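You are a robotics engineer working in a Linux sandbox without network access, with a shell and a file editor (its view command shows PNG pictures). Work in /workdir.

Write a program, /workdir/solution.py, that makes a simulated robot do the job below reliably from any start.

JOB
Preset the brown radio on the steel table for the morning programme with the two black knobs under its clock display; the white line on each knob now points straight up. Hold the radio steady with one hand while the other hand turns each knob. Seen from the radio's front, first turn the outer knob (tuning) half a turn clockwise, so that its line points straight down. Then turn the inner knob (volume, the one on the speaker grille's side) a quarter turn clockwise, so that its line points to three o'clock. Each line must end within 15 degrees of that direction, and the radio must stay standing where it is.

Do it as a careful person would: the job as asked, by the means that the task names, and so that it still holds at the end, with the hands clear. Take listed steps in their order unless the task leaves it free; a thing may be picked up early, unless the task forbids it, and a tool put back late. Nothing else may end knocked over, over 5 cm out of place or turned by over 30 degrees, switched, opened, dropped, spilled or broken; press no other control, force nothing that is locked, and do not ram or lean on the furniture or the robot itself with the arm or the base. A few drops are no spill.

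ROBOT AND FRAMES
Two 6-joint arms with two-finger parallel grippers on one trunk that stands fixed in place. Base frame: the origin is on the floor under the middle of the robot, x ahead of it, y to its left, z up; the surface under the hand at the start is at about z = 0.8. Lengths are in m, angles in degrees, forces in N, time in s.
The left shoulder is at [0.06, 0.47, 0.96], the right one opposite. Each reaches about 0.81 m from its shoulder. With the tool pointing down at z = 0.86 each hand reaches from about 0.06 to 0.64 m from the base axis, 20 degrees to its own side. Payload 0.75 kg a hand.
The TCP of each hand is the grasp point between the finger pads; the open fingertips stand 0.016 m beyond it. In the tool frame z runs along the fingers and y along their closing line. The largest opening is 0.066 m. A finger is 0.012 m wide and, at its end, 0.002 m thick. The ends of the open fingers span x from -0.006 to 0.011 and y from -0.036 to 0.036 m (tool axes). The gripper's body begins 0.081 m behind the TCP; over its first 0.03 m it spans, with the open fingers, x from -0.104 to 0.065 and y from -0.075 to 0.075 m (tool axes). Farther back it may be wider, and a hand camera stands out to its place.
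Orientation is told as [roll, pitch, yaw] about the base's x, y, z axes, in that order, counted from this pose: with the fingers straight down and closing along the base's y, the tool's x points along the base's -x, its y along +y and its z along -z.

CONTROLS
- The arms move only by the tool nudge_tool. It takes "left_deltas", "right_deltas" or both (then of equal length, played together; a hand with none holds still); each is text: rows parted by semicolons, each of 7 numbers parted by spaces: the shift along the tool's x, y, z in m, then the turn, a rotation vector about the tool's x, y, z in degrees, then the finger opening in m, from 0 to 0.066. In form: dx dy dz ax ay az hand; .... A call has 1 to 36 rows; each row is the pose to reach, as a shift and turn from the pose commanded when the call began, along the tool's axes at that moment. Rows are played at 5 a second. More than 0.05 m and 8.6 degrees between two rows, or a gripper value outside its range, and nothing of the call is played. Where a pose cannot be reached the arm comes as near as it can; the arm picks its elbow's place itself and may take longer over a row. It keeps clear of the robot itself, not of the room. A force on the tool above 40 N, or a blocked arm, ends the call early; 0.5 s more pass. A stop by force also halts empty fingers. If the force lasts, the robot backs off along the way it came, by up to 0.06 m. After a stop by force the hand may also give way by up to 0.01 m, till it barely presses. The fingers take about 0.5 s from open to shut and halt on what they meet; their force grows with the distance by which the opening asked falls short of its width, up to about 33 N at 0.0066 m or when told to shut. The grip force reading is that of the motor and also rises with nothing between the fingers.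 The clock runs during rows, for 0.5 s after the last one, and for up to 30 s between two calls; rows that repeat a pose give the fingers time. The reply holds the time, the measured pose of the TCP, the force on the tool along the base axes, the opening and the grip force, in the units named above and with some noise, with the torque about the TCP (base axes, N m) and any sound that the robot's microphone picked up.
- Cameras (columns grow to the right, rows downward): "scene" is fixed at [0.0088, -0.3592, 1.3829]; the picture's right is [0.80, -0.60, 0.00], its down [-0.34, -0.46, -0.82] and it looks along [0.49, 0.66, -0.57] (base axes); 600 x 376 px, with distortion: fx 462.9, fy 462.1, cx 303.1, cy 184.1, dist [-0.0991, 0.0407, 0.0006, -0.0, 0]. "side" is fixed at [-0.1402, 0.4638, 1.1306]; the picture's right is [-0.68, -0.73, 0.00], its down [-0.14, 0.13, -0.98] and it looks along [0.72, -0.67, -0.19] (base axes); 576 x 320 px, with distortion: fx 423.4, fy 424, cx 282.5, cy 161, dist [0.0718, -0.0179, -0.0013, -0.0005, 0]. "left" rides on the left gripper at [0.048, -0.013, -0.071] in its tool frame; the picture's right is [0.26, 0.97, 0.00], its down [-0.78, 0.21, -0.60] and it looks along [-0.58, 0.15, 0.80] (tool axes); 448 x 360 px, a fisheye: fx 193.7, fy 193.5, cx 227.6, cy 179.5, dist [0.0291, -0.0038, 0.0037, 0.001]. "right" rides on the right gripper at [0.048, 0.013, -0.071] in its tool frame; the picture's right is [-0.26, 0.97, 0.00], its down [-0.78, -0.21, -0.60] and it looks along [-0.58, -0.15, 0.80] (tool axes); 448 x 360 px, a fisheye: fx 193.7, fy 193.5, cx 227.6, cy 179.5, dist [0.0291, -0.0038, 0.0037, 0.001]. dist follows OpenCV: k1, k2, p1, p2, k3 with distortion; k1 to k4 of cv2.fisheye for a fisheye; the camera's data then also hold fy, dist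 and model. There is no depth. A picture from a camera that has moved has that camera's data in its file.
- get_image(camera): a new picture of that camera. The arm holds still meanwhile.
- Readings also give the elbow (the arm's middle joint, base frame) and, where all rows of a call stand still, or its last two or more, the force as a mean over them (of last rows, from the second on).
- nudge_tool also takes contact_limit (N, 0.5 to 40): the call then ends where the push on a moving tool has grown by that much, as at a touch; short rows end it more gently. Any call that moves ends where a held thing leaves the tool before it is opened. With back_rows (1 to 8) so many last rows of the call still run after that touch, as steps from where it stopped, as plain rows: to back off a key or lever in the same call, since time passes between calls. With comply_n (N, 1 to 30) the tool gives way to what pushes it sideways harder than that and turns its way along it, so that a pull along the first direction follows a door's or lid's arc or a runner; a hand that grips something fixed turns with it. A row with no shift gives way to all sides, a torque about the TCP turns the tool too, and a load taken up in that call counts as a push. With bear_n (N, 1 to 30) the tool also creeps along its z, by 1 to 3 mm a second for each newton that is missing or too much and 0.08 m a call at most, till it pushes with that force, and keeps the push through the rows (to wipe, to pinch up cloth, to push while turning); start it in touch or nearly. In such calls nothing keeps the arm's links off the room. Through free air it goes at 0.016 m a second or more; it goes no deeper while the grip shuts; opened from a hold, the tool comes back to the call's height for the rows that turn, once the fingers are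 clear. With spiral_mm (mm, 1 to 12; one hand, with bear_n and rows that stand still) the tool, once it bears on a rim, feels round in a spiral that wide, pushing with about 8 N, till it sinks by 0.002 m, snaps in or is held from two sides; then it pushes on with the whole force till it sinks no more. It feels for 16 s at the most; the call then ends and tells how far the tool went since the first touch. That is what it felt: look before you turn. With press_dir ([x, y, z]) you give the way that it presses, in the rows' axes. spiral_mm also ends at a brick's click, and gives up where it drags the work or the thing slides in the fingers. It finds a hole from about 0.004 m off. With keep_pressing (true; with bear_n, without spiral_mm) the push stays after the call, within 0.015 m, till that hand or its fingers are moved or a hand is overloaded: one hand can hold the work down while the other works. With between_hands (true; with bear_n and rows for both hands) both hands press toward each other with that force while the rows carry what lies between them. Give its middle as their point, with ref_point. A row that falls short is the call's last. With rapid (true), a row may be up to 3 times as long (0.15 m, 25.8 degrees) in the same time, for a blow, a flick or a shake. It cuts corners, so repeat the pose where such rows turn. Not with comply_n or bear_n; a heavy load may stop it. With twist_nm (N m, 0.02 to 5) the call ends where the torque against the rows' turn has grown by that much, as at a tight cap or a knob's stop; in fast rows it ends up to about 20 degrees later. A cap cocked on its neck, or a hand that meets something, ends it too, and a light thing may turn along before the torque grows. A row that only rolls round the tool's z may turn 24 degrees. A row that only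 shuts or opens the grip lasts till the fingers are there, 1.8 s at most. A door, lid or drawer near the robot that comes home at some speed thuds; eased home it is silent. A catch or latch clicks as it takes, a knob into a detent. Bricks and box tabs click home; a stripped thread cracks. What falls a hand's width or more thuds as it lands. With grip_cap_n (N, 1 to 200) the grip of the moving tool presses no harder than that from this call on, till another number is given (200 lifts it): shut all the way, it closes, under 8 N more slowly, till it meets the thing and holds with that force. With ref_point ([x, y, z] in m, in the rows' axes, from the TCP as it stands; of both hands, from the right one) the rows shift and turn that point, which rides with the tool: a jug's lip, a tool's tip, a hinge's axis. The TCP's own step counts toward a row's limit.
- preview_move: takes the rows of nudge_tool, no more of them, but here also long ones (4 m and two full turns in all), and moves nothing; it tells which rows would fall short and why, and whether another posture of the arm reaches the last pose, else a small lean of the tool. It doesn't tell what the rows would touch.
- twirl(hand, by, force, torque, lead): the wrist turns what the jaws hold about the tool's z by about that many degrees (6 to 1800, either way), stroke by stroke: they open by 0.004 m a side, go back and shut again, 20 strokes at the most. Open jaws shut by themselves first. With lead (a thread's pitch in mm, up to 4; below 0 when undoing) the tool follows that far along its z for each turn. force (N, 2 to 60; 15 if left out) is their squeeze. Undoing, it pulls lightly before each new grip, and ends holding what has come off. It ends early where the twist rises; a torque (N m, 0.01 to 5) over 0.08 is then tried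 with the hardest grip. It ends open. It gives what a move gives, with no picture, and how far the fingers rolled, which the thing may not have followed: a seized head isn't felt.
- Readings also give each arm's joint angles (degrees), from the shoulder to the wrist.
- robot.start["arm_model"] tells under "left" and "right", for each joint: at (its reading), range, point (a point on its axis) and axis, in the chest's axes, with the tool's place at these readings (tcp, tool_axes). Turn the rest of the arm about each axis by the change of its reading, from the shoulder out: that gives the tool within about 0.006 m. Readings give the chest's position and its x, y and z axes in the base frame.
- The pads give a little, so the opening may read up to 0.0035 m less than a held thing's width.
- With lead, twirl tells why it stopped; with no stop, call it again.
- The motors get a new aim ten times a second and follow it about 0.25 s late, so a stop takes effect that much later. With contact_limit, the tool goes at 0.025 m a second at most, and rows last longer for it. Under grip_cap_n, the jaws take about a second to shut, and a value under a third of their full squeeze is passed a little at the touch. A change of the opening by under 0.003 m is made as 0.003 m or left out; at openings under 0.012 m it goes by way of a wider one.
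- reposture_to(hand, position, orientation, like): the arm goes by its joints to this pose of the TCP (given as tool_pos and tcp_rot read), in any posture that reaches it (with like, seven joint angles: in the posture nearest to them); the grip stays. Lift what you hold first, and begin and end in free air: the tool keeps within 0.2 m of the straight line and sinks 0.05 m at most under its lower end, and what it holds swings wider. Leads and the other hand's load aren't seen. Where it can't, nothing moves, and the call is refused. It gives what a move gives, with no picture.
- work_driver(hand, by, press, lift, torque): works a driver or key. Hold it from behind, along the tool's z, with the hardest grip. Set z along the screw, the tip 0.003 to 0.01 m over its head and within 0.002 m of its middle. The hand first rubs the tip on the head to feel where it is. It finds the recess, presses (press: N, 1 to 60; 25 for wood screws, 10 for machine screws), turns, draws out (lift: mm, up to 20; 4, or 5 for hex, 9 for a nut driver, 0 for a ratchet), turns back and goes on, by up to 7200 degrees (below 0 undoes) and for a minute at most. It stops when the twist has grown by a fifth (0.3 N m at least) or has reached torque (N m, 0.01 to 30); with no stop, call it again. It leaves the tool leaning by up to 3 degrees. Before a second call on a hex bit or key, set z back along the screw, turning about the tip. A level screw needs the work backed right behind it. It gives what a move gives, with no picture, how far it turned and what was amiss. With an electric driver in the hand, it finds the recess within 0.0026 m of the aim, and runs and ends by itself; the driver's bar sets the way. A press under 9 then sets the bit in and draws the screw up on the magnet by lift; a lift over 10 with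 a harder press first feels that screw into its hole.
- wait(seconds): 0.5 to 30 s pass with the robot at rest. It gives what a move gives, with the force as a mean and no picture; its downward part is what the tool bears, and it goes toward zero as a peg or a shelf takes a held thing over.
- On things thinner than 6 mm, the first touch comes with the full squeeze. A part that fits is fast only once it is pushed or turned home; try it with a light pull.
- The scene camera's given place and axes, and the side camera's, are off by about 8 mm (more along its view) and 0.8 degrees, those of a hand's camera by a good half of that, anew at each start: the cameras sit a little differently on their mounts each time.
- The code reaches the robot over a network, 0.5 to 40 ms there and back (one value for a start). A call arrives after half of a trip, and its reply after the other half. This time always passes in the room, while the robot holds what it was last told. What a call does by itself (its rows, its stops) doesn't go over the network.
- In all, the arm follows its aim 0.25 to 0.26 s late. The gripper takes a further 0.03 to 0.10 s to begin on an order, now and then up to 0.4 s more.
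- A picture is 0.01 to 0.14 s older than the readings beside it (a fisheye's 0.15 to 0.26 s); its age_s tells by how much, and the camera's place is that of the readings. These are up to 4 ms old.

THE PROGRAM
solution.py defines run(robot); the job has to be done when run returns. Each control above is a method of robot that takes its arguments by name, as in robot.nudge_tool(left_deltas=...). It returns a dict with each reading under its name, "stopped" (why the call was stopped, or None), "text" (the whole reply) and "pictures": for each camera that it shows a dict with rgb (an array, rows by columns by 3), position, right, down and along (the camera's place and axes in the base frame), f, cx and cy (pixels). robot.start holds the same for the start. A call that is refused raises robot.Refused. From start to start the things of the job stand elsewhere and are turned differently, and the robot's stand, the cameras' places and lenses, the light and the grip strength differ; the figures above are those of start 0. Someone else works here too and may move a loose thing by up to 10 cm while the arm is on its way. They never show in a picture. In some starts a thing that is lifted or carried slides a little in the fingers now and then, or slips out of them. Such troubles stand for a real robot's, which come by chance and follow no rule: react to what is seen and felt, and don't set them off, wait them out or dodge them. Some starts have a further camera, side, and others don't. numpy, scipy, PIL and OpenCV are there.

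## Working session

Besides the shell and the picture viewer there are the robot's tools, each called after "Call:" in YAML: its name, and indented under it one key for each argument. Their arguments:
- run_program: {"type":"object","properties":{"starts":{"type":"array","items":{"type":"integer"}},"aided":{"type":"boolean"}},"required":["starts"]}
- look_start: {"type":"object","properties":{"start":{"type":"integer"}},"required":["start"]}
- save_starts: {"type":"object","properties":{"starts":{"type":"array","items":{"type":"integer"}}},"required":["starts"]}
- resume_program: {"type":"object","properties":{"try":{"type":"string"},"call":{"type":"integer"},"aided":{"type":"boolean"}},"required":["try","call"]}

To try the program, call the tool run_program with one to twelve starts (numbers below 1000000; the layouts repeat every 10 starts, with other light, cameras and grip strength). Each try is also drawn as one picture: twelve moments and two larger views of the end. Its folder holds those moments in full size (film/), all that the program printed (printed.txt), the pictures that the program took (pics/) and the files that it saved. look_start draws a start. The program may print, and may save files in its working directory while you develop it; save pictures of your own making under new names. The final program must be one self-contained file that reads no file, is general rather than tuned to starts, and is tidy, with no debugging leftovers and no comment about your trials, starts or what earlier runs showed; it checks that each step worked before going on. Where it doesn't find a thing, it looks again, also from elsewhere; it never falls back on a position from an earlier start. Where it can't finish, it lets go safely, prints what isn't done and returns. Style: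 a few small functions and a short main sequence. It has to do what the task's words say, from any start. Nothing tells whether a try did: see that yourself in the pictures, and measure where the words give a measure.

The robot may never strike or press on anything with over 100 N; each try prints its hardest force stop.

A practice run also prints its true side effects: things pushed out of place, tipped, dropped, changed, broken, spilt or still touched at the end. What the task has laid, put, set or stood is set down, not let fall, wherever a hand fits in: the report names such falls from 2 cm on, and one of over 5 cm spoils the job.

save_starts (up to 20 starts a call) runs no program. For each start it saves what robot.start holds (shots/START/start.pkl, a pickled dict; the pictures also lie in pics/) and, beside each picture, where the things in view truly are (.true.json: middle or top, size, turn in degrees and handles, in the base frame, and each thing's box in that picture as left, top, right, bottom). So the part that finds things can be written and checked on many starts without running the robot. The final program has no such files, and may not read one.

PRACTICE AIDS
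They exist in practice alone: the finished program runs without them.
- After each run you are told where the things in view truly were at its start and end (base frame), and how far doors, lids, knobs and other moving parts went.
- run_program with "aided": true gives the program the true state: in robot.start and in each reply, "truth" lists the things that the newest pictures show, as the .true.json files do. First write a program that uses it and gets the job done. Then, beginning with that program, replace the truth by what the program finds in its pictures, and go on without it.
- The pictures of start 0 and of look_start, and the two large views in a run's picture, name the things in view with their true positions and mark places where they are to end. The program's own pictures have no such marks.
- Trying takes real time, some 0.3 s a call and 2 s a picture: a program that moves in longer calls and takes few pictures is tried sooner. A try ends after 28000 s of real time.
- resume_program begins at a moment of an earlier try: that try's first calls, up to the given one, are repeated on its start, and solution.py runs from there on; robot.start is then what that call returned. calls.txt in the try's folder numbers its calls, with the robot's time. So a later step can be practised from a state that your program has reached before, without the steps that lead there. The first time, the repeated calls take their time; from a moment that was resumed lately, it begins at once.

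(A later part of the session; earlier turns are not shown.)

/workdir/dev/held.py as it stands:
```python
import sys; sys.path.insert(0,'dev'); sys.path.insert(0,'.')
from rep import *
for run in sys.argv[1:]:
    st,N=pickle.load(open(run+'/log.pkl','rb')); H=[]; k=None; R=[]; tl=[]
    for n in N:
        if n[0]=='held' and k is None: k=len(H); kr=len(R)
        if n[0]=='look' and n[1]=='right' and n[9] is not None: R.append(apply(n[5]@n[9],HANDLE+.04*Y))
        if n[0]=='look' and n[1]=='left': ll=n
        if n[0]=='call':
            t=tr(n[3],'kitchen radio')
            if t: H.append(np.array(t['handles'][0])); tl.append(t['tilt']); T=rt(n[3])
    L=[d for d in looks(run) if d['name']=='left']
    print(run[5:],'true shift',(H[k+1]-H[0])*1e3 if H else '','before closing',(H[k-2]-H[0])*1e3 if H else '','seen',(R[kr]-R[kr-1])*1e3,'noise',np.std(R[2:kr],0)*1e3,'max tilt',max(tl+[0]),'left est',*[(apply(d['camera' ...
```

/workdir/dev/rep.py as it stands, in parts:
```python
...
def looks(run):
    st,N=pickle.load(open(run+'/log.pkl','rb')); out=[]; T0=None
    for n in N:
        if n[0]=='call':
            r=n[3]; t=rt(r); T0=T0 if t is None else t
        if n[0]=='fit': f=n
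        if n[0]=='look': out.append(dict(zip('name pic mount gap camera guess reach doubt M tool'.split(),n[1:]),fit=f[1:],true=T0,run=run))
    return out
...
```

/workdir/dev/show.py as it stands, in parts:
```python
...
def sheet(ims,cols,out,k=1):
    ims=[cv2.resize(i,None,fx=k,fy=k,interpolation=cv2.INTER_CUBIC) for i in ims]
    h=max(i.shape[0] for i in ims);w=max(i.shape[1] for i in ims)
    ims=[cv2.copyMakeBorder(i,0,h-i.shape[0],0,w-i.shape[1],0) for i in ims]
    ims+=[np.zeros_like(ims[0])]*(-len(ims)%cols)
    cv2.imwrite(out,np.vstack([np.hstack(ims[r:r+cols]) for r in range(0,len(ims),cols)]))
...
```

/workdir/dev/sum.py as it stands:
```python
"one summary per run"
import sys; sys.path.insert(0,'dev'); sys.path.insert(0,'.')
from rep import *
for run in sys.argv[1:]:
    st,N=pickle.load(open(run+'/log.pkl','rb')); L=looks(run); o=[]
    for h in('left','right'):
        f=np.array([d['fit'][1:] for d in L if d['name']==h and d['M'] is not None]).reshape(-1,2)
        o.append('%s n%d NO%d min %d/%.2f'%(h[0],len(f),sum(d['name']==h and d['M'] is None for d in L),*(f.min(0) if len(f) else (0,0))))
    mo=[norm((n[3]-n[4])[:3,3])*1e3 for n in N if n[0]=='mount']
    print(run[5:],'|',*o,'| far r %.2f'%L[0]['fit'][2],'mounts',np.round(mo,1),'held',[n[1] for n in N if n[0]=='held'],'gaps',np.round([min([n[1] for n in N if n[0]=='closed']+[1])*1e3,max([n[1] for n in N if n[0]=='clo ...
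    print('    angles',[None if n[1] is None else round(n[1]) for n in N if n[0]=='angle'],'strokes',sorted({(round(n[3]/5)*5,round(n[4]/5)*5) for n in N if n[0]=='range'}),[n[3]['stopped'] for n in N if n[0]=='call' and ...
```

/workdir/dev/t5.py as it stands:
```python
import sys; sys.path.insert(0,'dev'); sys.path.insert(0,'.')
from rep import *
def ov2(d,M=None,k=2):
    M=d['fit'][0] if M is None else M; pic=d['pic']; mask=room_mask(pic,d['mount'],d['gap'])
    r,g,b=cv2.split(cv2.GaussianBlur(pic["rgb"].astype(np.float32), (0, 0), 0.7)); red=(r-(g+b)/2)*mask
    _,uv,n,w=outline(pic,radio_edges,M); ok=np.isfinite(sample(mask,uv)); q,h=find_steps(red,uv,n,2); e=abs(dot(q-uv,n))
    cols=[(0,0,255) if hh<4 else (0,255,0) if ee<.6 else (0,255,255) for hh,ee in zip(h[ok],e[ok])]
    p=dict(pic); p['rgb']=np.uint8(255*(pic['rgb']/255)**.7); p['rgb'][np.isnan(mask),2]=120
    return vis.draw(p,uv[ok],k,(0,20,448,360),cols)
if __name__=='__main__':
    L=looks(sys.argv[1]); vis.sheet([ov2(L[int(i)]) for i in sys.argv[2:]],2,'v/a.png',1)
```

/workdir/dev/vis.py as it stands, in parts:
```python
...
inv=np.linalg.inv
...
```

Call:
run_program:
  starts: [47,48,150,261,372,483,594,605,716,827,938,1049]
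  aided: true

```text
start 47: the program ran to its end; ended at 156 s after 126 calls; force stops 0; side effects: none; picture: runs/010_start47/film.png
truly, at the start (base frame, m): kitchen radio middle [0.54, 0.11, 0.896], turned -86.0 degrees; kitchen radio tuning knob middle [0.496, 0.008, 0.856], turned to 0.0 degrees (shut 0.0, open 270.0); kitchen radio volume knob middle [0.492, 0.054, 0.856], turned to 0.0 degrees (shut 0.0, open 270.0); fresh persimmon slice middle [0.435, -0.1, 0.806], turned 90.0 degrees; fresh persimmon slice middle [0.435, -0.175, 0.806], turned 90.0 degrees; fresh persimmon slice middle [0.435, -0.025, 0.806], turned 90.0 degrees; fresh persimmon slice middle [0.435, 0.05, 0.806], turned 90.0 degrees; dehydrator dial middle [0.605, -0.22, 1.038], turned to -0.0 degrees (shut 0.0, open 100.0); dehydrator door middle [0.624, -0.082, 0.9], turned to 0.0 degrees (shut 0.0, open 100.0); dried jujube middle [0.475, 0.3, 0.809], turned -140.0 degrees; dried jujube middle [0.479, 0.347, 0.808], turned -155.0 degrees; radish end middle [0.465, -0.4, 0.81], turned 90.0 degrees; dried jujube middle [0.475, 0.4, 0.809], turned 180.0 degrees; kitchen tongs middle [0.4, 0.465, 0.815], turned 94.0 degrees; tea brewer start key middle [0.625, 0.302, 0.827], slid to -0.0 (shut 0.0, open 0.003); radish end middle [0.465, -0.47, 0.81], turned 130.0 degrees
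truly, at the end (base frame, m): kitchen radio middle [0.541, 0.11, 0.896], turned -87.0 degrees; kitchen radio tuning knob middle [0.496, 0.009, 0.856], turned to 180.0 degrees (shut 0.0, open 270.0); kitchen radio volume knob middle [0.493, 0.055, 0.856], turned to 90.3 degrees (shut 0.0, open 270.0); fresh persimmon slice middle [0.435, 0.05, 0.806], turned 90.0 degrees; fresh persimmon slice middle [0.435, -0.025, 0.806], turned 90.0 degrees; fresh persimmon slice middle [0.435, -0.1, 0.806], turned 90.0 degrees; fresh persimmon slice middle [0.435, -0.175, 0.806], turned 90.0 degrees; dried jujube middle [0.475, 0.3, 0.809], turned -140.0 degrees; brewing jug lid middle [0.745, 0.33, 1.005], turned 90.0 degrees; dried jujube middle [0.479, 0.347, 0.808], turned -155.0 degrees; earthen brewing jug middle [0.745, 0.306, 0.924], turned -90.0 degrees; dehydrator door middle [0.624, -0.082, 0.9], turned to 0.0 degrees (shut 0.0, open 100.0); dried jujube middle [0.475, 0.4, 0.809], turned 180.0 degrees; herbal tea brewer middle [0.739, 0.33, 0.831], turned -90.0 degrees; dehydrator dial middle [0.605, -0.22, 1.038], turned to -0.0 degrees (shut 0.0, open 100.0); kitchen tongs middle [0.4, 0.465, 0.815], turned 94.0 degrees
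truly, parts that move: kitchen radio tuning knob turns from 0 (shut) to 270 (open) degrees: 0 at the start, 0 to 180.2 on the way, 180 at the end; kitchen radio volume knob turns from 0 (shut) to 270 (open) degrees: 0 at the start, 0 to 90.5 on the way, 90.3 at the end; dehydrator dial turns from 0 (shut) to 100 (open) degrees: -0 at the start, -0 to -0 on the way, -0 at the end; dehydrator door turns from 0 (shut) to 100 (open) degrees: 0 at the start, 0 to 0 on the way, 0 at the end; tea brewer start key slides from 0 (shut) to 3 (open) mm: -0 at the start, -0 to -0 on the way, -0 at the end
Both knobs are set.

start 48: the program ran to its end; ended at 141 s after 111 calls; force stops 0; side effects: none; picture: runs/010_start48/film.png
truly, at the start (base frame, m): kitchen radio middle [0.506, 0.111, 0.896], turned -89.0 degrees; kitchen radio tuning knob middle [0.457, 0.011, 0.856], turned to 0.0 degrees (shut 0.0, open 270.0); kitchen radio volume knob middle [0.456, 0.058, 0.856], turned to 0.0 degrees (shut 0.0, open 270.0); fresh persimmon slice middle [0.385, -0.15, 0.806], turned 90.0 degrees; fresh persimmon slice middle [0.385, -0.075, 0.806], turned 90.0 degrees; dried jujube middle [0.429, 0.297, 0.808], turned -155.0 degrees; dried jujube middle [0.425, 0.35, 0.809], turned 180.0 degrees; dried jujube middle [0.425, 0.25, 0.809], turned -140.0 degrees; fresh persimmon slice middle [0.385, -0.225, 0.806], turned 90.0 degrees; fresh persimmon slice middle [0.385, 0.0, 0.806], turned 90.0 degrees; tea brewer start key middle [0.575, 0.252, 0.827], slid to -0.0 (shut 0.0, open 0.003); kitchen tongs middle [0.35, 0.415, 0.815], turned 94.0 degrees; brewing jug lid middle [0.695, 0.28, 1.005], turned 90.0 degrees; dehydrator door middle [0.574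, -0.132, 0.9], turned to 0.0 degrees (shut 0.0, open 100.0); dehydrator dial middle [0.555, -0.27, 1.038], turned to -0.0 degrees (shut 0.0, open 100.0); earthen brewing jug middle [0.695, 0.256, 0.924], turned -90.0 degrees
truly, at the end (base frame, m): kitchen radio middle [0.506, 0.11, 0.896], turned -89.0 degrees; kitchen radio tuning knob middle [0.456, 0.011, 0.856], turned to 180.0 degrees (shut 0.0, open 270.0); kitchen radio volume knob middle [0.455, 0.057, 0.856], turned to 90.1 degrees (shut 0.0, open 270.0); fresh persimmon slice middle [0.385, 0.0, 0.806], turned 90.0 degrees; fresh persimmon slice middle [0.385, -0.075, 0.806], turned 90.0 degrees; brewing jug lid middle [0.695, 0.28, 1.005], turned 90.0 degrees; fresh persimmon slice middle [0.385, -0.15, 0.806], turned 90.0 degrees; dried jujube middle [0.425, 0.25, 0.809], turned -140.0 degrees; tea brewer start key middle [0.575, 0.252, 0.827], slid to -0.0 (shut 0.0, open 0.003); dried jujube middle [0.429, 0.297, 0.808], turned -155.0 degrees; earthen brewing jug middle [0.695, 0.256, 0.924], turned -90.0 degrees; dried jujube middle [0.425, 0.35, 0.809], turned 180.0 degrees; fresh persimmon slice middle [0.385, -0.225, 0.806], turned 90.0 degrees; dehydrator door middle [0.574, -0.132, 0.9], turned to 0.0 degrees (shut 0.0, open 100.0); herbal tea brewer middle [0.689, 0.28, 0.831], turned -90.0 degrees; kitchen tongs middle [0.35, 0.415, 0.815], turned 94.0 degrees
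truly, parts that move: kitchen radio tuning knob turns from 0 (shut) to 270 (open) degrees: 0 at the start, 0 to 180.2 on the way, 180 at the end; kitchen radio volume knob turns from 0 (shut) to 270 (open) degrees: 0 at the start, 0 to 90.1 on the way, 90.1 at the end; tea brewer start key slides from 0 (shut) to 3 (open) mm: -0 at the start, -0 to -0 on the way, -0 at the end; dehydrator door turns from 0 (shut) to 100 (open) degrees: 0 at the start, 0 to 0 on the way, 0 at the end; dehydrator dial turns from 0 (shut) to 100 (open) degrees: -0 at the start, -0 to -0 on the way, -0 at the end
Both knobs are set.

start 150: the program ran to its end; ended at 150 s after 126 calls; force stops 0; side effects: none; picture: runs/010_start150/film.png
truly, at the start (base frame, m): kitchen radio middle [0.455, 0.066, 0.896], turned -92.0 degrees; kitchen radio tuning knob middle [0.4, -0.032, 0.856], turned to 0.0 degrees (shut 0.0, open 270.0); kitchen radio volume knob middle [0.402, 0.015, 0.856], turned to 0.0 degrees (shut 0.0, open 270.0); fresh persimmon slice middle [0.335, -0.075, 0.806], turned 90.0 degrees; dehydrator door middle [0.524, -0.132, 0.9], turned to 0.0 degrees (shut 0.0, open 100.0); fresh persimmon slice middle [0.335, -0.15, 0.806], turned 90.0 degrees; fresh persimmon slice middle [0.335, 0.0, 0.806], turned 90.0 degrees; fresh persimmon slice middle [0.335, -0.225, 0.806], turned 90.0 degrees; dried jujube middle [0.375, 0.25, 0.809], turned -140.0 degrees; dried jujube middle [0.379, 0.297, 0.808], turned -155.0 degrees; dried jujube middle [0.375, 0.35, 0.809], turned 180.0 degrees; tea brewer start key middle [0.525, 0.252, 0.827], slid to -0.0 (shut 0.0, open 0.003); kitchen tongs middle [0.3, 0.415, 0.815], turned 94.0 degrees; brewing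 jug lid middle [0.645, 0.28, 1.005], turned 90.0 degrees; radish end middle [0.365, -0.45, 0.81], turned 90.0 degrees; earthen brewing jug middle [0.645, 0.256, 0.924], turned -90.0 degrees
truly, at the end (base frame, m): kitchen radio middle [0.458, 0.066, 0.896], turned -93.0 degrees; kitchen radio tuning knob middle [0.402, -0.03, 0.856], turned to 180.0 degrees (shut 0.0, open 270.0); kitchen radio volume knob middle [0.404, 0.017, 0.856], turned to 90.3 degrees (shut 0.0, open 270.0); fresh persimmon slice middle [0.335, 0.0, 0.806], turned 90.0 degrees; fresh persimmon slice middle [0.335, -0.075, 0.806], turned 90.0 degrees; fresh persimmon slice middle [0.335, -0.15, 0.806], turned 90.0 degrees; brewing jug lid middle [0.645, 0.28, 1.005], turned 90.0 degrees; dried jujube middle [0.375, 0.25, 0.809], turned -140.0 degrees; tea brewer start key middle [0.525, 0.252, 0.827], slid to -0.0 (shut 0.0, open 0.003); fresh persimmon slice middle [0.335, -0.225, 0.806], turned 90.0 degrees; earthen brewing jug middle [0.645, 0.256, 0.924], turned -90.0 degrees; dried jujube middle [0.379, 0.297, 0.808], turned -155.0 degrees; dehydrator door middle [0.524, -0.132, 0.9], turned to 0.0 degrees (shut 0.0, open 100.0); dried jujube middle [0.375, 0.35, 0.809], turned 180.0 degrees; herbal tea brewer middle [0.639, 0.28, 0.831], turned -90.0 degrees; kitchen tongs middle [0.3, 0.415, 0.815], turned 94.0 degrees
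truly, parts that move: kitchen radio tuning knob turns from 0 (shut) to 270 (open) degrees: 0 at the start, 0 to 180 on the way, 180 at the end; kitchen radio volume knob turns from 0 (shut) to 270 (open) degrees: 0 at the start, 0 to 90.5 on the way, 90.3 at the end; dehydrator door turns from 0 (shut) to 100 (open) degrees: 0 at the start, 0 to 0 on the way, 0 at the end; tea brewer start key slides from 0 (shut) to 3 (open) mm: -0 at the start, -0 to -0 on the way, -0 at the end; dehydrator dial turns from 0 (shut) to 100 (open) degrees: -0 at the start, -0 to -0 on the way, -0 at the end
Both knobs are set.

start 261: the program ran to its end; ended at 147 s after 121 calls; force stops 0; side effects: none; picture: runs/010_start261/film.png
truly, at the start (base frame, m): kitchen radio middle [0.477, 0.042, 0.896], turned -89.0 degrees; kitchen radio tuning knob middle [0.428, -0.058, 0.856], turned to 0.0 degrees (shut 0.0, open 270.0); kitchen radio volume knob middle [0.427, -0.011, 0.856], turned to 0.0 degrees (shut 0.0, open 270.0); fresh persimmon slice middle [0.385, 0.0, 0.806], turned 90.0 degrees; dried jujube middle [0.425, 0.25, 0.809], turned -140.0 degrees; fresh persimmon slice middle [0.385, -0.15, 0.806], turned 90.0 degrees; fresh persimmon slice middle [0.385, -0.225, 0.806], turned 90.0 degrees; dehydrator dial middle [0.555, -0.27, 1.038], turned to -0.0 degrees (shut 0.0, open 100.0); fresh persimmon slice middle [0.385, -0.075, 0.806], turned 90.0 degrees; dried jujube middle [0.429, 0.297, 0.808], turned -155.0 degrees; dehydrator door middle [0.574, -0.132, 0.9], turned to 0.0 degrees (shut 0.0, open 100.0); dried jujube middle [0.425, 0.35, 0.809], turned 180.0 degrees; tea brewer start key middle [0.575, 0.252, 0.827], slid to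 -0.0 (shut 0.0, open 0.003); kitchen tongs middle [0.35, 0.415, 0.815], turned 94.0 degrees; radish end middle [0.415, -0.45, 0.81], turned 90.0 degrees; brewing jug lid middle [0.695, 0.28, 1.005], turned 90.0 degrees
truly, at the end (base frame, m): kitchen radio middle [0.479, 0.043, 0.896], turned -89.0 degrees; kitchen radio tuning knob middle [0.429, -0.056, 0.856], turned to 180.0 degrees (shut 0.0, open 270.0); kitchen radio volume knob middle [0.429, -0.01, 0.856], turned to 90.0 degrees (shut 0.0, open 270.0); fresh persimmon slice middle [0.385, 0.0, 0.806], turned 90.0 degrees; fresh persimmon slice middle [0.385, -0.075, 0.806], turned 90.0 degrees; fresh persimmon slice middle [0.385, -0.15, 0.806], turned 90.0 degrees; fresh persimmon slice middle [0.385, -0.225, 0.806], turned 90.0 degrees; dried jujube middle [0.425, 0.25, 0.809], turned -140.0 degrees; tea brewer start key middle [0.575, 0.252, 0.827], slid to -0.0 (shut 0.0, open 0.003); brewing jug lid middle [0.695, 0.28, 1.005], turned 90.0 degrees; dried jujube middle [0.429, 0.297, 0.808], turned -155.0 degrees; dehydrator door middle [0.574, -0.132, 0.9], turned to 0.0 degrees (shut 0.0, open 100.0); earthen brewing jug middle [0.695, 0.256, 0.924], turned -90.0 degrees; dried jujube middle [0.425, 0.35, 0.809], turned 180.0 degrees; herbal tea brewer middle [0.689, 0.28, 0.831], turned -90.0 degrees; dehydrator dial middle [0.555, -0.27, 1.038], turned to -0.0 degrees (shut 0.0, open 100.0)
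truly, parts that move: kitchen radio tuning knob turns from 0 (shut) to 270 (open) degrees: 0 at the start, 0 to 180 on the way, 180 at the end; kitchen radio volume knob turns from 0 (shut) to 270 (open) degrees: 0 at the start, 0 to 91.3 on the way, 90 at the end; dehydrator dial turns from 0 (shut) to 100 (open) degrees: -0 at the start, -0 to -0 on the way, -0 at the end; dehydrator door turns from 0 (shut) to 100 (open) degrees: 0 at the start, 0 to 0 on the way, 0 at the end; tea brewer start key slides from 0 (shut) to 3 (open) mm: -0 at the start, -0 to -0 on the way, -0 at the end
Both knobs are set.

start 372: the program ran to its end; ended at 148 s after 125 calls; force stops 0; side effects: none; picture: runs/010_start372/film.png
truly, at the start (base frame, m): kitchen radio middle [0.532, -0.023, 0.896], turned -94.0 degrees; kitchen radio tuning knob middle [0.473, -0.118, 0.856], turned to 0.0 degrees (shut 0.0, open 270.0); kitchen radio volume knob middle [0.477, -0.071, 0.856], turned to 0.0 degrees (shut 0.0, open 270.0); fresh persimmon slice middle [0.435, -0.05, 0.806], turned 90.0 degrees; dried jujube middle [0.475, 0.2, 0.809], turned -140.0 degrees; dried jujube middle [0.479, 0.247, 0.808], turned -155.0 degrees; fresh persimmon slice middle [0.435, -0.2, 0.806], turned 90.0 degrees; fresh persimmon slice middle [0.435, -0.125, 0.806], turned 90.0 degrees; dehydrator dial middle [0.605, -0.32, 1.038], turned to -0.0 degrees (shut 0.0, open 100.0); fresh persimmon slice middle [0.435, -0.275, 0.806], turned 90.0 degrees; dried jujube middle [0.475, 0.3, 0.809], turned 180.0 degrees; kitchen tongs middle [0.4, 0.365, 0.815], turned 94.0 degrees; dehydrator door middle [0.624, -0.182, 0.9], turned to 0.0 degrees (shut 0.0, open 100.0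); tea brewer start key middle [0.625, 0.202, 0.827], slid to -0.0 (shut 0.0, open 0.003); brewing jug lid middle [0.745, 0.23, 1.005], turned 90.0 degrees; earthen brewing jug middle [0.745, 0.206, 0.924], turned -90.0 degrees
truly, at the end (base frame, m): kitchen radio middle [0.533, -0.022, 0.896], turned -95.0 degrees; kitchen radio tuning knob middle [0.474, -0.117, 0.856], turned to 180.0 degrees (shut 0.0, open 270.0); kitchen radio volume knob middle [0.478, -0.07, 0.856], turned to 89.8 degrees (shut 0.0, open 270.0); fresh persimmon slice middle [0.435, -0.05, 0.806], turned 90.0 degrees; fresh persimmon slice middle [0.435, -0.125, 0.806], turned 90.0 degrees; fresh persimmon slice middle [0.435, -0.2, 0.806], turned 90.0 degrees; fresh persimmon slice middle [0.435, -0.275, 0.806], turned 90.0 degrees; dried jujube middle [0.475, 0.2, 0.809], turned -140.0 degrees; tea brewer start key middle [0.625, 0.202, 0.827], slid to -0.0 (shut 0.0, open 0.003); brewing jug lid middle [0.745, 0.23, 1.005], turned 90.0 degrees; dehydrator door middle [0.624, -0.182, 0.9], turned to 0.0 degrees (shut 0.0, open 100.0); dried jujube middle [0.479, 0.247, 0.808], turned -155.0 degrees; earthen brewing jug middle [0.745, 0.206, 0.924], turned -90.0 degrees; dried jujube middle [0.475, 0.3, 0.809], turned 180.0 degrees; herbal tea brewer middle [0.739, 0.23, 0.831], turned -90.0 degrees; dehydrator dial middle [0.605, -0.32, 1.038], turned to -0.0 degrees (shut 0.0, open 100.0)
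truly, parts that move: kitchen radio tuning knob turns from 0 (shut) to 270 (open) degrees: 0 at the start, 0 to 180 on the way, 180 at the end; kitchen radio volume knob turns from 0 (shut) to 270 (open) degrees: 0 at the start, 0 to 92.3 on the way, 89.8 at the end; dehydrator dial turns from 0 (shut) to 100 (open) degrees: -0 at the start, -0 to -0 on the way, -0 at the end; dehydrator door turns from 0 (shut) to 100 (open) degrees: 0 at the start, 0 to 0 on the way, 0 at the end; tea brewer start key slides from 0 (shut) to 3 (open) mm: -0 at the start, -0 to -0 on the way, -0 at the end
Both knobs are set.

start 483: the program ran to its end; ended at 145 s after 116 calls; force stops 0; side effects: none; picture: runs/010_start483/film.png
truly, at the start (base frame, m): kitchen radio middle [0.569, 0.035, 0.896], turned -91.0 degrees; kitchen radio tuning knob middle [0.515, -0.063, 0.856], turned to 0.0 degrees (shut 0.0, open 270.0); kitchen radio volume knob middle [0.516, -0.016, 0.856], turned to 0.0 degrees (shut 0.0, open 270.0); dehydrator dial middle [0.605, -0.22, 1.038], turned to -0.0 degrees (shut 0.0, open 100.0); fresh persimmon slice middle [0.435, -0.175, 0.806], turned 90.0 degrees; fresh persimmon slice middle [0.435, 0.05, 0.806], turned 90.0 degrees; fresh persimmon slice middle [0.435, -0.1, 0.806], turned 90.0 degrees; fresh persimmon slice middle [0.435, -0.025, 0.806], turned 90.0 degrees; dehydrator door middle [0.624, -0.082, 0.9], turned to 0.0 degrees (shut 0.0, open 100.0); dried jujube middle [0.475, 0.3, 0.809], turned -140.0 degrees; radish end middle [0.465, -0.4, 0.81], turned 90.0 degrees; dried jujube middle [0.479, 0.347, 0.808], turned -155.0 degrees; radish end middle [0.465, -0.47, 0.81], turned 130.0 degrees; dried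 jujube middle [0.475, 0.4, 0.809], turned 180.0 degrees; tea brewer start key middle [0.625, 0.302, 0.827], slid to -0.0 (shut 0.0, open 0.003); kitchen tongs middle [0.4, 0.465, 0.815], turned 94.0 degrees
truly, at the end (base frame, m): kitchen radio middle [0.569, 0.034, 0.896], turned -92.0 degrees; kitchen radio tuning knob middle [0.515, -0.063, 0.856], turned to 180.0 degrees (shut 0.0, open 270.0); kitchen radio volume knob middle [0.516, -0.016, 0.856], turned to 90.3 degrees (shut 0.0, open 270.0); fresh persimmon slice middle [0.435, -0.025, 0.806], turned 90.0 degrees; fresh persimmon slice middle [0.435, -0.1, 0.806], turned 90.0 degrees; fresh persimmon slice middle [0.435, 0.05, 0.806], turned 90.0 degrees; fresh persimmon slice middle [0.435, -0.175, 0.806], turned 90.0 degrees; dehydrator door middle [0.624, -0.082, 0.9], turned to 0.0 degrees (shut 0.0, open 100.0); brewing jug lid middle [0.745, 0.33, 1.005], turned 90.0 degrees; tea brewer start key middle [0.625, 0.302, 0.827], slid to -0.0 (shut 0.0, open 0.003); dried jujube middle [0.475, 0.3, 0.809], turned -140.0 degrees; dehydrator dial middle [0.605, -0.22, 1.038], turned to -0.0 degrees (shut 0.0, open 100.0); earthen brewing jug middle [0.745, 0.306, 0.924], turned -90.0 degrees; dried jujube middle [0.479, 0.347, 0.808], turned -155.0 degrees; herbal tea brewer middle [0.739, 0.33, 0.831], turned -90.0 degrees; dried jujube middle [0.475, 0.4, 0.809], turned 180.0 degrees
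truly, parts that move: kitchen radio tuning knob turns from 0 (shut) to 270 (open) degrees: 0 at the start, 0 to 180 on the way, 180 at the end; kitchen radio volume knob turns from 0 (shut) to 270 (open) degrees: 0 at the start, 0 to 90.8 on the way, 90.3 at the end; dehydrator dial turns from 0 (shut) to 100 (open) degrees: -0 at the start, -0 to -0 on the way, -0 at the end; dehydrator door turns from 0 (shut) to 100 (open) degrees: 0 at the start, 0 to 0 on the way, 0 at the end; tea brewer start key slides from 0 (shut) to 3 (open) mm: -0 at the start, -0 to -0 on the way, -0 at the end
Both knobs are set.

start 594: the program ran to its end; ended at 180 s after 159 calls; force stops 0; side effects: none; picture: runs/010_start594/film.png
truly, at the start (base frame, m): kitchen radio middle [0.539, 0.094, 0.896], turned -97.0 degrees; kitchen radio tuning knob middle [0.476, 0.002, 0.856], turned to 0.0 degrees (shut 0.0, open 270.0); kitchen radio volume knob middle [0.482, 0.048, 0.856], turned to 0.0 degrees (shut 0.0, open 270.0); fresh persimmon slice middle [0.435, -0.1, 0.806], turned 90.0 degrees; fresh persimmon slice middle [0.435, -0.175, 0.806], turned 90.0 degrees; fresh persimmon slice middle [0.435, -0.025, 0.806], turned 90.0 degrees; fresh persimmon slice middle [0.435, 0.05, 0.806], turned 90.0 degrees; dehydrator dial middle [0.605, -0.22, 1.038], turned to -0.0 degrees (shut 0.0, open 100.0); dehydrator door middle [0.624, -0.082, 0.9], turned to 0.0 degrees (shut 0.0, open 100.0); dried jujube middle [0.475, 0.3, 0.809], turned -140.0 degrees; dried jujube middle [0.479, 0.347, 0.808], turned -155.0 degrees; radish end middle [0.465, -0.4, 0.81], turned 90.0 degrees; dried jujube middle [0.475, 0.4, 0.809], turned -180.0 degrees; kitchen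 tongs middle [0.4, 0.465, 0.815], turned 94.0 degrees; radish end middle [0.465, -0.47, 0.81], turned 130.0 degrees; tea brewer start key middle [0.625, 0.302, 0.827], slid to -0.0 (shut 0.0, open 0.003)
truly, at the end (base frame, m): kitchen radio middle [0.539, 0.092, 0.896], turned -97.0 degrees; kitchen radio tuning knob middle [0.476, 0.001, 0.856], turned to 180.0 degrees (shut 0.0, open 270.0); kitchen radio volume knob middle [0.482, 0.047, 0.856], turned to 90.2 degrees (shut 0.0, open 270.0); fresh persimmon slice middle [0.435, 0.05, 0.806], turned 90.0 degrees; fresh persimmon slice middle [0.435, -0.025, 0.806], turned 90.0 degrees; fresh persimmon slice middle [0.435, -0.1, 0.806], turned 90.0 degrees; dried jujube middle [0.475, 0.3, 0.809], turned -140.0 degrees; brewing jug lid middle [0.745, 0.33, 1.005], turned 90.0 degrees; tea brewer start key middle [0.625, 0.302, 0.827], slid to -0.0 (shut 0.0, open 0.003); fresh persimmon slice middle [0.435, -0.175, 0.806], turned 90.0 degrees; earthen brewing jug middle [0.745, 0.306, 0.924], turned -90.0 degrees; dried jujube middle [0.479, 0.347, 0.808], turned -155.0 degrees; dehydrator door middle [0.624, -0.082, 0.9], turned to 0.0 degrees (shut 0.0, open 100.0); dried jujube middle [0.475, 0.4, 0.809], turned -180.0 degrees; herbal tea brewer middle [0.738, 0.33, 0.831], turned -90.0 degrees; kitchen tongs middle [0.4, 0.465, 0.815], turned 94.0 degrees
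truly, parts that move: kitchen radio tuning knob turns from 0 (shut) to 270 (open) degrees: 0 at the start, 0 to 181.1 on the way, 180 at the end; kitchen radio volume knob turns from 0 (shut) to 270 (open) degrees: 0 at the start, 0 to 91 on the way, 90.2 at the end; dehydrator dial turns from 0 (shut) to 100 (open) degrees: -0 at the start, -0 to -0 on the way, -0 at the end; dehydrator door turns from 0 (shut) to 100 (open) degrees: 0 at the start, 0 to 0 on the way, 0 at the end; tea brewer start key slides from 0 (shut) to 3 (open) mm: -0 at the start, -0 to -0 on the way, -0 at the end
Both knobs are set.

start 605: the program ran to its end; ended at 153 s after 129 calls; force stops 0; side effects: none; picture: runs/010_start605/film.png
truly, at the start (base frame, m): kitchen radio middle [0.505, 0.077, 0.896], turned -93.0 degrees; kitchen radio tuning knob middle [0.449, -0.02, 0.856], turned to 0.0 degrees (shut 0.0, open 270.0); kitchen radio volume knob middle [0.451, 0.027, 0.856], turned to 0.0 degrees (shut 0.0, open 270.0); dried jujube middle [0.425, 0.25, 0.809], turned -140.0 degrees; dried jujube middle [0.429, 0.297, 0.808], turned -155.0 degrees; fresh persimmon slice middle [0.385, -0.075, 0.806], turned 90.0 degrees; fresh persimmon slice middle [0.385, -0.15, 0.806], turned 90.0 degrees; dried jujube middle [0.425, 0.35, 0.809], turned -180.0 degrees; fresh persimmon slice middle [0.385, 0.0, 0.806], turned 90.0 degrees; fresh persimmon slice middle [0.385, -0.225, 0.806], turned 90.0 degrees; tea brewer start key middle [0.575, 0.252, 0.827], slid to -0.0 (shut 0.0, open 0.003); dehydrator dial middle [0.555, -0.27, 1.038], turned to -0.0 degrees (shut 0.0, open 100.0); dehydrator door middle [0.574, -0.132, 0.9], turned to 0.0 degrees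 (shut 0.0, open 100.0); kitchen tongs middle [0.35, 0.415, 0.815], turned 94.0 degrees; brewing jug lid middle [0.695, 0.28, 1.005], turned 90.0 degrees; earthen brewing jug middle [0.695, 0.256, 0.924], turned -90.0 degrees
truly, at the end (base frame, m): kitchen radio middle [0.509, 0.077, 0.896], turned -95.0 degrees; kitchen radio tuning knob middle [0.45, -0.018, 0.856], turned to 180.0 degrees (shut 0.0, open 270.0); kitchen radio volume knob middle [0.454, 0.029, 0.856], turned to 90.2 degrees (shut 0.0, open 270.0); fresh persimmon slice middle [0.385, 0.0, 0.806], turned 90.0 degrees; fresh persimmon slice middle [0.385, -0.075, 0.806], turned 90.0 degrees; fresh persimmon slice middle [0.385, -0.15, 0.806], turned 90.0 degrees; brewing jug lid middle [0.695, 0.28, 1.005], turned 90.0 degrees; dried jujube middle [0.425, 0.25, 0.809], turned -140.0 degrees; earthen brewing jug middle [0.695, 0.256, 0.924], turned -90.0 degrees; dried jujube middle [0.429, 0.297, 0.808], turned -155.0 degrees; fresh persimmon slice middle [0.385, -0.225, 0.806], turned 90.0 degrees; dried jujube middle [0.425, 0.35, 0.809], turned -180.0 degrees; dehydrator door middle [0.574, -0.132, 0.9], turned to 0.0 degrees (shut 0.0, open 100.0); herbal tea brewer middle [0.688, 0.28, 0.831], turned -90.0 degrees; kitchen tongs middle [0.35, 0.415, 0.815], turned 94.0 degrees; dehydrator dial middle [0.555, -0.27, 1.038], turned to -0.0 degrees (shut 0.0, open 100.0)
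truly, parts that move: kitchen radio tuning knob turns from 0 (shut) to 270 (open) degrees: 0 at the start, 0 to 180 on the way, 180 at the end; kitchen radio volume knob turns from 0 (shut) to 270 (open) degrees: 0 at the start, 0 to 90.4 on the way, 90.2 at the end; tea brewer start key slides from 0 (shut) to 3 (open) mm: -0 at the start, -0 to -0 on the way, -0 at the end; dehydrator dial turns from 0 (shut) to 100 (open) degrees: -0 at the start, -0 to -0 on the way, -0 at the end; dehydrator door turns from 0 (shut) to 100 (open) degrees: 0 at the start, 0 to 0 on the way, 0 at the end
Both knobs are set.

start 716: the program ran to its end; ended at 146 s after 111 calls; force stops 0; side effects: none; picture: runs/010_start716/film.png
truly, at the start (base frame, m): kitchen radio middle [0.486, 0.019, 0.896], turned -91.0 degrees; kitchen radio tuning knob middle [0.432, -0.079, 0.856], turned to 0.0 degrees (shut 0.0, open 270.0); kitchen radio volume knob middle [0.433, -0.032, 0.856], turned to 0.0 degrees (shut 0.0, open 270.0); dehydrator dial middle [0.555, -0.32, 1.038], turned to -0.0 degrees (shut 0.0, open 100.0); fresh persimmon slice middle [0.385, -0.2, 0.806], turned 90.0 degrees; fresh persimmon slice middle [0.385, -0.275, 0.806], turned 90.0 degrees; dehydrator door middle [0.574, -0.182, 0.9], turned to 0.0 degrees (shut 0.0, open 100.0); fresh persimmon slice middle [0.385, -0.125, 0.806], turned 90.0 degrees; fresh persimmon slice middle [0.385, -0.05, 0.806], turned 90.0 degrees; dried jujube middle [0.425, 0.2, 0.809], turned -140.0 degrees; dried jujube middle [0.429, 0.247, 0.808], turned -155.0 degrees; dried jujube middle [0.425, 0.3, 0.809], turned 180.0 degrees; kitchen tongs middle [0.35, 0.365, 0.815], turned 94.0 degrees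; radish end middle [0.415, -0.5, 0.81], turned 90.0 degrees; tea brewer start key middle [0.575, 0.202, 0.827], slid to -0.0 (shut 0.0, open 0.003); radish end middle [0.415, -0.57, 0.81], turned 130.0 degrees
truly, at the end (base frame, m): kitchen radio middle [0.487, 0.019, 0.896], turned -92.0 degrees; kitchen radio tuning knob middle [0.432, -0.078, 0.856], turned to 180.0 degrees (shut 0.0, open 270.0); kitchen radio volume knob middle [0.434, -0.031, 0.856], turned to 90.2 degrees (shut 0.0, open 270.0); fresh persimmon slice middle [0.385, -0.05, 0.806], turned 90.0 degrees; fresh persimmon slice middle [0.385, -0.125, 0.806], turned 90.0 degrees; fresh persimmon slice middle [0.385, -0.2, 0.806], turned 90.0 degrees; dried jujube middle [0.425, 0.2, 0.809], turned -140.0 degrees; brewing jug lid middle [0.695, 0.23, 1.005], turned 90.0 degrees; tea brewer start key middle [0.575, 0.202, 0.827], slid to -0.0 (shut 0.0, open 0.003); dried jujube middle [0.429, 0.247, 0.808], turned -155.0 degrees; fresh persimmon slice middle [0.385, -0.275, 0.806], turned 90.0 degrees; earthen brewing jug middle [0.695, 0.206, 0.924], turned -90.0 degrees; dried jujube middle [0.425, 0.3, 0.809], turned 180.0 degrees; dehydrator door middle [0.574, -0.182, 0.9], turned to 0.0 degrees (shut 0.0, open 100.0); herbal tea brewer middle [0.689, 0.23, 0.831], turned -90.0 degrees; kitchen tongs middle [0.35, 0.365, 0.815], turned 94.0 degrees
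truly, parts that move: kitchen radio tuning knob turns from 0 (shut) to 270 (open) degrees: 0 at the start, 0 to 182.1 on the way, 180 at the end; kitchen radio volume knob turns from 0 (shut) to 270 (open) degrees: 0 at the start, 0 to 90.5 on the way, 90.2 at the end; dehydrator dial turns from 0 (shut) to 100 (open) degrees: -0 at the start, -0 to -0 on the way, -0 at the end; dehydrator door turns from 0 (shut) to 100 (open) degrees: 0 at the start, 0 to 0 on the way, 0 at the end; tea brewer start key slides from 0 (shut) to 3 (open) mm: -0 at the start, -0 to -0 on the way, -0 at the end
Both knobs are set.

start 827: the program ran to its end; ended at 164 s after 142 calls; force stops 0; side effects: none; picture: runs/010_start827/film.png
truly, at the start (base frame, m): kitchen radio middle [0.54, 0.11, 0.896], turned -86.0 degrees; kitchen radio tuning knob middle [0.496, 0.008, 0.856], turned to 0.0 degrees (shut 0.0, open 270.0); kitchen radio volume knob middle [0.492, 0.055, 0.856], turned to 0.0 degrees (shut 0.0, open 270.0); fresh persimmon slice middle [0.435, -0.1, 0.806], turned 90.0 degrees; fresh persimmon slice middle [0.435, -0.175, 0.806], turned 90.0 degrees; fresh persimmon slice middle [0.435, -0.025, 0.806], turned 90.0 degrees; fresh persimmon slice middle [0.435, 0.05, 0.806], turned 90.0 degrees; dehydrator dial middle [0.605, -0.22, 1.038], turned to -0.0 degrees (shut 0.0, open 100.0); dehydrator door middle [0.624, -0.082, 0.9], turned to 0.0 degrees (shut 0.0, open 100.0); dried jujube middle [0.475, 0.3, 0.809], turned -140.0 degrees; dried jujube middle [0.479, 0.347, 0.808], turned -155.0 degrees; radish end middle [0.465, -0.4, 0.81], turned 90.0 degrees; dried jujube middle [0.475, 0.4, 0.809], turned -180.0 degrees; kitchen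 tongs middle [0.4, 0.465, 0.815], turned 94.0 degrees; tea brewer start key middle [0.625, 0.302, 0.827], slid to -0.0 (shut 0.0, open 0.003); radish end middle [0.465, -0.47, 0.81], turned 130.0 degrees
truly, at the end (base frame, m): kitchen radio middle [0.542, 0.11, 0.896], turned -87.0 degrees; kitchen radio tuning knob middle [0.496, 0.009, 0.856], turned to 180.0 degrees (shut 0.0, open 270.0); kitchen radio volume knob middle [0.493, 0.056, 0.856], turned to 89.9 degrees (shut 0.0, open 270.0); fresh persimmon slice middle [0.435, 0.05, 0.806], turned 90.0 degrees; fresh persimmon slice middle [0.435, -0.025, 0.806], turned 90.0 degrees; fresh persimmon slice middle [0.435, -0.1, 0.806], turned 90.0 degrees; fresh persimmon slice middle [0.435, -0.175, 0.806], turned 90.0 degrees; dried jujube middle [0.475, 0.3, 0.809], turned -140.0 degrees; brewing jug lid middle [0.745, 0.33, 1.005], turned 90.0 degrees; tea brewer start key middle [0.625, 0.302, 0.827], slid to -0.0 (shut 0.0, open 0.003); dried jujube middle [0.479, 0.347, 0.808], turned -155.0 degrees; earthen brewing jug middle [0.745, 0.306, 0.924], turned -90.0 degrees; dehydrator door middle [0.624, -0.082, 0.9], turned to 0.0 degrees (shut 0.0, open 100.0); dried jujube middle [0.475, 0.4, 0.809], turned -180.0 degrees; herbal tea brewer middle [0.738, 0.33, 0.831], turned -90.0 degrees; dehydrator dial middle [0.605, -0.22, 1.038], turned to -0.0 degrees (shut 0.0, open 100.0)
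truly, parts that move: kitchen radio tuning knob turns from 0 (shut) to 270 (open) degrees: 0 at the start, 0 to 181.9 on the way, 180 at the end; kitchen radio volume knob turns from 0 (shut) to 270 (open) degrees: 0 at the start, 0 to 89.9 on the way, 89.9 at the end; dehydrator dial turns from 0 (shut) to 100 (open) degrees: -0 at the start, -0 to -0 on the way, -0 at the end; dehydrator door turns from 0 (shut) to 100 (open) degrees: 0 at the start, 0 to 0 on the way, 0 at the end; tea brewer start key slides from 0 (shut) to 3 (open) mm: -0 at the start, -0 to -0 on the way, -0 at the end
Both knobs are set.

start 938: the program ran to its end; ended at 169 s after 126 calls; force stops 0; side effects: none; picture: runs/010_start938/film.png
truly, at the start (base frame, m): kitchen radio middle [0.506, 0.111, 0.896], turned -89.0 degrees; kitchen radio tuning knob middle [0.457, 0.011, 0.856], turned to 0.0 degrees (shut 0.0, open 270.0); kitchen radio volume knob middle [0.456, 0.058, 0.856], turned to 0.0 degrees (shut 0.0, open 270.0); fresh persimmon slice middle [0.385, -0.075, 0.806], turned 90.0 degrees; fresh persimmon slice middle [0.385, -0.15, 0.806], turned 90.0 degrees; fresh persimmon slice middle [0.385, 0.0, 0.806], turned 90.0 degrees; fresh persimmon slice middle [0.385, -0.225, 0.806], turned 90.0 degrees; dehydrator dial middle [0.555, -0.27, 1.038], turned to -0.0 degrees (shut 0.0, open 100.0); dried jujube middle [0.425, 0.25, 0.809], turned -140.0 degrees; dehydrator door middle [0.574, -0.132, 0.9], turned to 0.0 degrees (shut 0.0, open 100.0); dried jujube middle [0.429, 0.297, 0.808], turned -155.0 degrees; dried jujube middle [0.425, 0.35, 0.809], turned 180.0 degrees; kitchen tongs middle [0.35, 0.415, 0.815], turned 94.0 degrees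; brewing jug lid middle [0.695, 0.28, 1.005], turned 90.0 degrees
truly, at the end (base frame, m): kitchen radio middle [0.506, 0.111, 0.896], turned -89.0 degrees; kitchen radio tuning knob middle [0.457, 0.011, 0.856], turned to 180.0 degrees (shut 0.0, open 270.0); kitchen radio volume knob middle [0.456, 0.058, 0.856], turned to 90.2 degrees (shut 0.0, open 270.0); fresh persimmon slice middle [0.385, 0.0, 0.806], turned 90.0 degrees; fresh persimmon slice middle [0.385, -0.075, 0.806], turned 90.0 degrees; brewing jug lid middle [0.695, 0.28, 1.005], turned 90.0 degrees; fresh persimmon slice middle [0.385, -0.15, 0.806], turned 90.0 degrees; tea brewer start key middle [0.575, 0.252, 0.827], slid to -0.0 (shut 0.0, open 0.003); dried jujube middle [0.425, 0.25, 0.809], turned -140.0 degrees; earthen brewing jug middle [0.695, 0.256, 0.924], turned -90.0 degrees; dried jujube middle [0.429, 0.297, 0.808], turned -155.0 degrees; dried jujube middle [0.425, 0.35, 0.809], turned 180.0 degrees; fresh persimmon slice middle [0.385, -0.225, 0.806], turned 90.0 degrees; herbal tea brewer middle [0.689, 0.28, 0.831], turned -90.0 degrees; dehydrator door middle [0.574, -0.132, 0.9], turned to 0.0 degrees (shut 0.0, open 100.0); kitchen tongs middle [0.35, 0.415, 0.815], turned 94.0 degrees
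truly, parts that move: kitchen radio tuning knob turns from 0 (shut) to 270 (open) degrees: 0 at the start, 0 to 180 on the way, 180 at the end; kitchen radio volume knob turns from 0 (shut) to 270 (open) degrees: 0 at the start, 0 to 90.5 on the way, 90.2 at the end; dehydrator dial turns from 0 (shut) to 100 (open) degrees: -0 at the start, -0 to -0 on the way, -0 at the end; dehydrator door turns from 0 (shut) to 100 (open) degrees: 0 at the start, 0 to 0 on the way, 0 at the end; tea brewer start key slides from 0 (shut) to 3 (open) mm: -0 at the start, -0 to -0 on the way, -0 at the end
Letting go: the left camera does not see the radio.
Both knobs are set.

start 1049: the program ran to its end; ended at 151 s after 123 calls; force stops 0; side effects: none; picture: runs/010_start1049/film.png
truly, at the start (base frame, m): kitchen radio middle [0.494, 0.13, 0.896], turned -85.0 degrees; kitchen radio tuning knob middle [0.451, 0.027, 0.856], turned to 0.0 degrees (shut 0.0, open 270.0); kitchen radio volume knob middle [0.447, 0.074, 0.856], turned to 0.0 degrees (shut 0.0, open 270.0); fresh persimmon slice middle [0.385, -0.1, 0.806], turned 90.0 degrees; fresh persimmon slice middle [0.385, -0.025, 0.806], turned 90.0 degrees; dried jujube middle [0.425, 0.3, 0.809], turned -140.0 degrees; fresh persimmon slice middle [0.385, -0.175, 0.806], turned 90.0 degrees; fresh persimmon slice middle [0.385, 0.05, 0.806], turned 90.0 degrees; dried jujube middle [0.429, 0.347, 0.808], turned -155.0 degrees; dehydrator dial middle [0.555, -0.22, 1.038], turned to -0.0 degrees (shut 0.0, open 100.0); dried jujube middle [0.425, 0.4, 0.809], turned 180.0 degrees; dehydrator door middle [0.574, -0.082, 0.9], turned to 0.0 degrees (shut 0.0, open 100.0); tea brewer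 start key middle [0.575, 0.302, 0.827], slid to -0.0 (shut 0.0, open 0.003); kitchen tongs middle [0.35, 0.465, 0.815], turned 94.0 degrees; brewing jug lid middle [0.695, 0.33, 1.005], turned 90.0 degrees; earthen brewing jug middle [0.695, 0.306, 0.924], turned -90.0 degrees
truly, at the end (base frame, m): kitchen radio middle [0.497, 0.131, 0.896], turned -87.0 degrees; kitchen radio tuning knob middle [0.451, 0.03, 0.856], turned to 180.0 degrees (shut 0.0, open 270.0); kitchen radio volume knob middle [0.449, 0.076, 0.856], turned to 90.1 degrees (shut 0.0, open 270.0); fresh persimmon slice middle [0.385, 0.05, 0.806], turned 90.0 degrees; fresh persimmon slice middle [0.385, -0.025, 0.806], turned 90.0 degrees; fresh persimmon slice middle [0.385, -0.1, 0.806], turned 90.0 degrees; dried jujube middle [0.425, 0.3, 0.809], turned -140.0 degrees; brewing jug lid middle [0.695, 0.33, 1.005], turned 90.0 degrees; fresh persimmon slice middle [0.385, -0.175, 0.806], turned 90.0 degrees; tea brewer start key middle [0.575, 0.302, 0.827], slid to -0.0 (shut 0.0, open 0.003); dried jujube middle [0.429, 0.347, 0.808], turned -155.0 degrees; earthen brewing jug middle [0.695, 0.306, 0.924], turned -90.0 degrees; dehydrator door middle [0.574, -0.082, 0.9], turned to 0.0 degrees (shut 0.0, open 100.0); dried jujube middle [0.425, 0.4, 0.809], turned 180.0 degrees; herbal tea brewer middle [0.689, 0.33, 0.831], turned -90.0 degrees; kitchen tongs middle [0.35, 0.465, 0.815], turned 94.0 degrees
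truly, parts that move: kitchen radio tuning knob turns from 0 (shut) to 270 (open) degrees: 0 at the start, 0 to 180 on the way, 180 at the end; kitchen radio volume knob turns from 0 (shut) to 270 (open) degrees: 0 at the start, 0 to 90.2 on the way, 90.1 at the end; dehydrator dial turns from 0 (shut) to 100 (open) degrees: -0 at the start, -0 to -0 on the way, -0 at the end; dehydrator door turns from 0 (shut) to 100 (open) degrees: 0 at the start, 0 to 0 on the way, 0 at the end; tea brewer start key slides from 0 (shut) to 3 (open) mm: -0 at the start, -0 to -0 on the way, -0 at the end
Both knobs are set.
```

```bash
cd /workdir && python3 dev/sum.py runs/010_* | grep -v angles | cut -c1-170; python3 dev/held.py runs/010_* | cut -c1-60; python3 dev/rep.py runs/010_start938 | head -14 | cut -c1-150; python3 - <<'EOF'
import sys; sys.path.insert(0,'dev'); sys.path.insert(0,'.')
from t5 import *
L=[d for d in looks('runs/010_start938') if d['name']=='left']
L2=[d for d in looks('runs/009_start36') if d['name']=='left' and d['fit'][2]<.45]
vis.sheet([ov2(L[0]),ov2(L[0],inv(L[0]['camera'])@L[0]['guess']),ov2(L[1]),ov2(L2[0])],2,'v/a.png',.8)
EOF
```

```text
010_start1049 | l n4 NO0 min 41/0.58 r n41 NO0 min 60/0.49 | far r 0.70 mounts [0.1 0.4] held [0.0117] gaps [26.2 26.9] drift 2
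010_start150 | l n4 NO0 min 36/0.56 r n44 NO0 min 55/0.42 | far r 0.64 mounts [0.2 0.3] held [0.0118] gaps [26.4 26.7] drift 4
010_start261 | l n5 NO0 min 40/0.44 r n41 NO0 min 56/0.48 | far r 0.81 mounts [0.2 0.3] held [0.0117] gaps [26.4 26.8] drift 4
010_start372 | l n4 NO0 min 41/0.57 r n44 NO0 min 60/0.50 | far r 0.85 mounts [0.5 0.6] held [0.0115] gaps [26.3 27.0] drift 5
010_start47 | l n5 NO0 min 40/0.56 r n41 NO0 min 54/0.45 | far r 0.69 mounts [0.4 0.4] held [0.0116] gaps [26.4 26.7] drift 3
010_start48 | l n5 NO0 min 40/0.53 r n36 NO0 min 53/0.49 | far r 0.69 mounts [0.2 0.2] held [0.0116] gaps [26.5 26.7] drift 2
010_start483 | l n5 NO0 min 43/0.52 r n37 NO0 min 51/0.40 | far r 0.83 mounts [0.2 0.2] held [0.0115] gaps [26.6 27.0] drift 2
010_start594 | l n6 NO0 min 39/0.63 r n57 NO0 min 50/0.53 | far r 0.65 mounts [0.8 0.1] held [0.0116] gaps [26.2 26.9] drift 10
010_start605 | l n4 NO0 min 40/0.56 r n46 NO0 min 55/0.43 | far r 0.71 mounts [0.0 0.4] held [0.0118] gaps [26.4 26.6] drift 3
010_start716 | l n5 NO0 min 41/0.52 r n36 NO0 min 54/0.48 | far r 0.70 mounts [0.4 0.3] held [0.0117] gaps [26.6 26.9] drift 3
010_start827 | l n4 NO0 min 39/0.60 r n50 NO0 min 56/0.46 | far r 0.71 mounts [0.2 0.3] held [0.0115] gaps [26.6 27.0] drift 3
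010_start938 | l n5 NO1 min 36/0.49 r n39 NO0 min 62/0.60 | far r 0.78 mounts [0.2 0.3 0.1 0.0] held [0.0113] gaps [26.5 26.7] drift 1
010_start1049 true shift [1.0 0.0 0.0] before closing [0.0 0
010_start150 true shift [1.0 0.0 0.0] before closing [0.0 0.
010_start261 true shift [0.0 0.0 0.0] before closing [0.0 0.
010_start372 true shift [0.0 0.0 0.0] before closing [0.0 0.
010_start47 true shift [0.0 0.0 0.0] before closing [0.0 0.0
010_start48 true shift [0.0 0.0 0.0] before closing [0.0 0.0
010_start483 true shift [0.0 0.0 0.0] before closing [0.0 0.
010_start594 true shift [0.0 0.0 0.0] before closing [0.0 0.
010_start605 true shift [ 3.0 -1.0  0.0] before closing [0.0
010_start716 true shift [0.0 0.0 0.0] before closing [0.0 0.
010_start827 true shift [0.0 0.0 0.0] before closing [0.0 0.
010_start938 true shift [-1.0  0.0  0.0] before closing [0.0
mount left [ 0.1 -0.1  0.1]
mount right [-0.2  0.2  0.0]
 0 r 156 0.78 ok est-true [ 8.9 -5.8  4.4] [-0.2 -1.8 -0.6] tcp [-263.1 -203.9  179.7] | true [506.0 111.0] 1 0.0 0.0
 1 r 158 0.77 ok est-true [ 8.5 -5.6  4.9] [-0.2 -2.0 -0.6] tcp [-262.2 -204.2  180.1] | true [506.0 111.0] 1 0.0 0.0
 2 l  66 0.40 NO est-true [ 25.6 -18.8 -39.1] [-5.9 -0.8 -0.3] tcp [-164.2   96.6  286.2] | true [506.0 111.0] 1 0.0 0.0
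mount left [ 0.0 -0.0  0.1]
mount right [ 0.0 -0.0 -0.0]
 3 r 155 0.80 ok est-true [ 9.6 -5.4  4.2] [-0.2 -1.6 -0.5] tcp [-265.2 -203.5  179.3] | true [506.0 111.0] 1 0.0 0.0
 4 r 154 0.79 ok est-true [ 8.9 -5.6  4.9] [-0.3 -1.7 -0.6] tcp [-264.0 -203.8  179.0] | true [506.0 111.0] 1 0.0 0.0
 5 l  85 0.54 ok est-true [  1.3  11.7 -10.7] [-0.9  3.3  3.9] tcp [-140.6   85.4  241.2] | true [506.0 111.0] 1 0.0 0.0
 6 r 149 0.75 ok est-true [ 9.0 -5.6  4.8] [-0.2 -1.7 -0.6] tcp [-264.1 -203.8  179.1] | true [506.0 111.0] 1 0.0 0.0
 7 l  82 0.51 ok est-true [  3.5  12.4 -11.9] [-0.7  3.7  4.0] tcp [-137.2   81.8  206.5] | true [506.0 111.0] 1 0.0 0.0
 8 r 153 0.77 ok est-true [ 9.0 -5.6  4.7] [-0.2 -1.8 -0.6] tcp [-264.0 -203.7  179.4] | true [506.0 111.0] 1 0.0 0.0
 9 l  68 0.51 ok est-true [ 2.6  8.1 -5.8] [-0.7  3.9  4.1] tcp [-82.7  75.7 214.2] | true [506.0 111.0] 1 0.0 0.0
```

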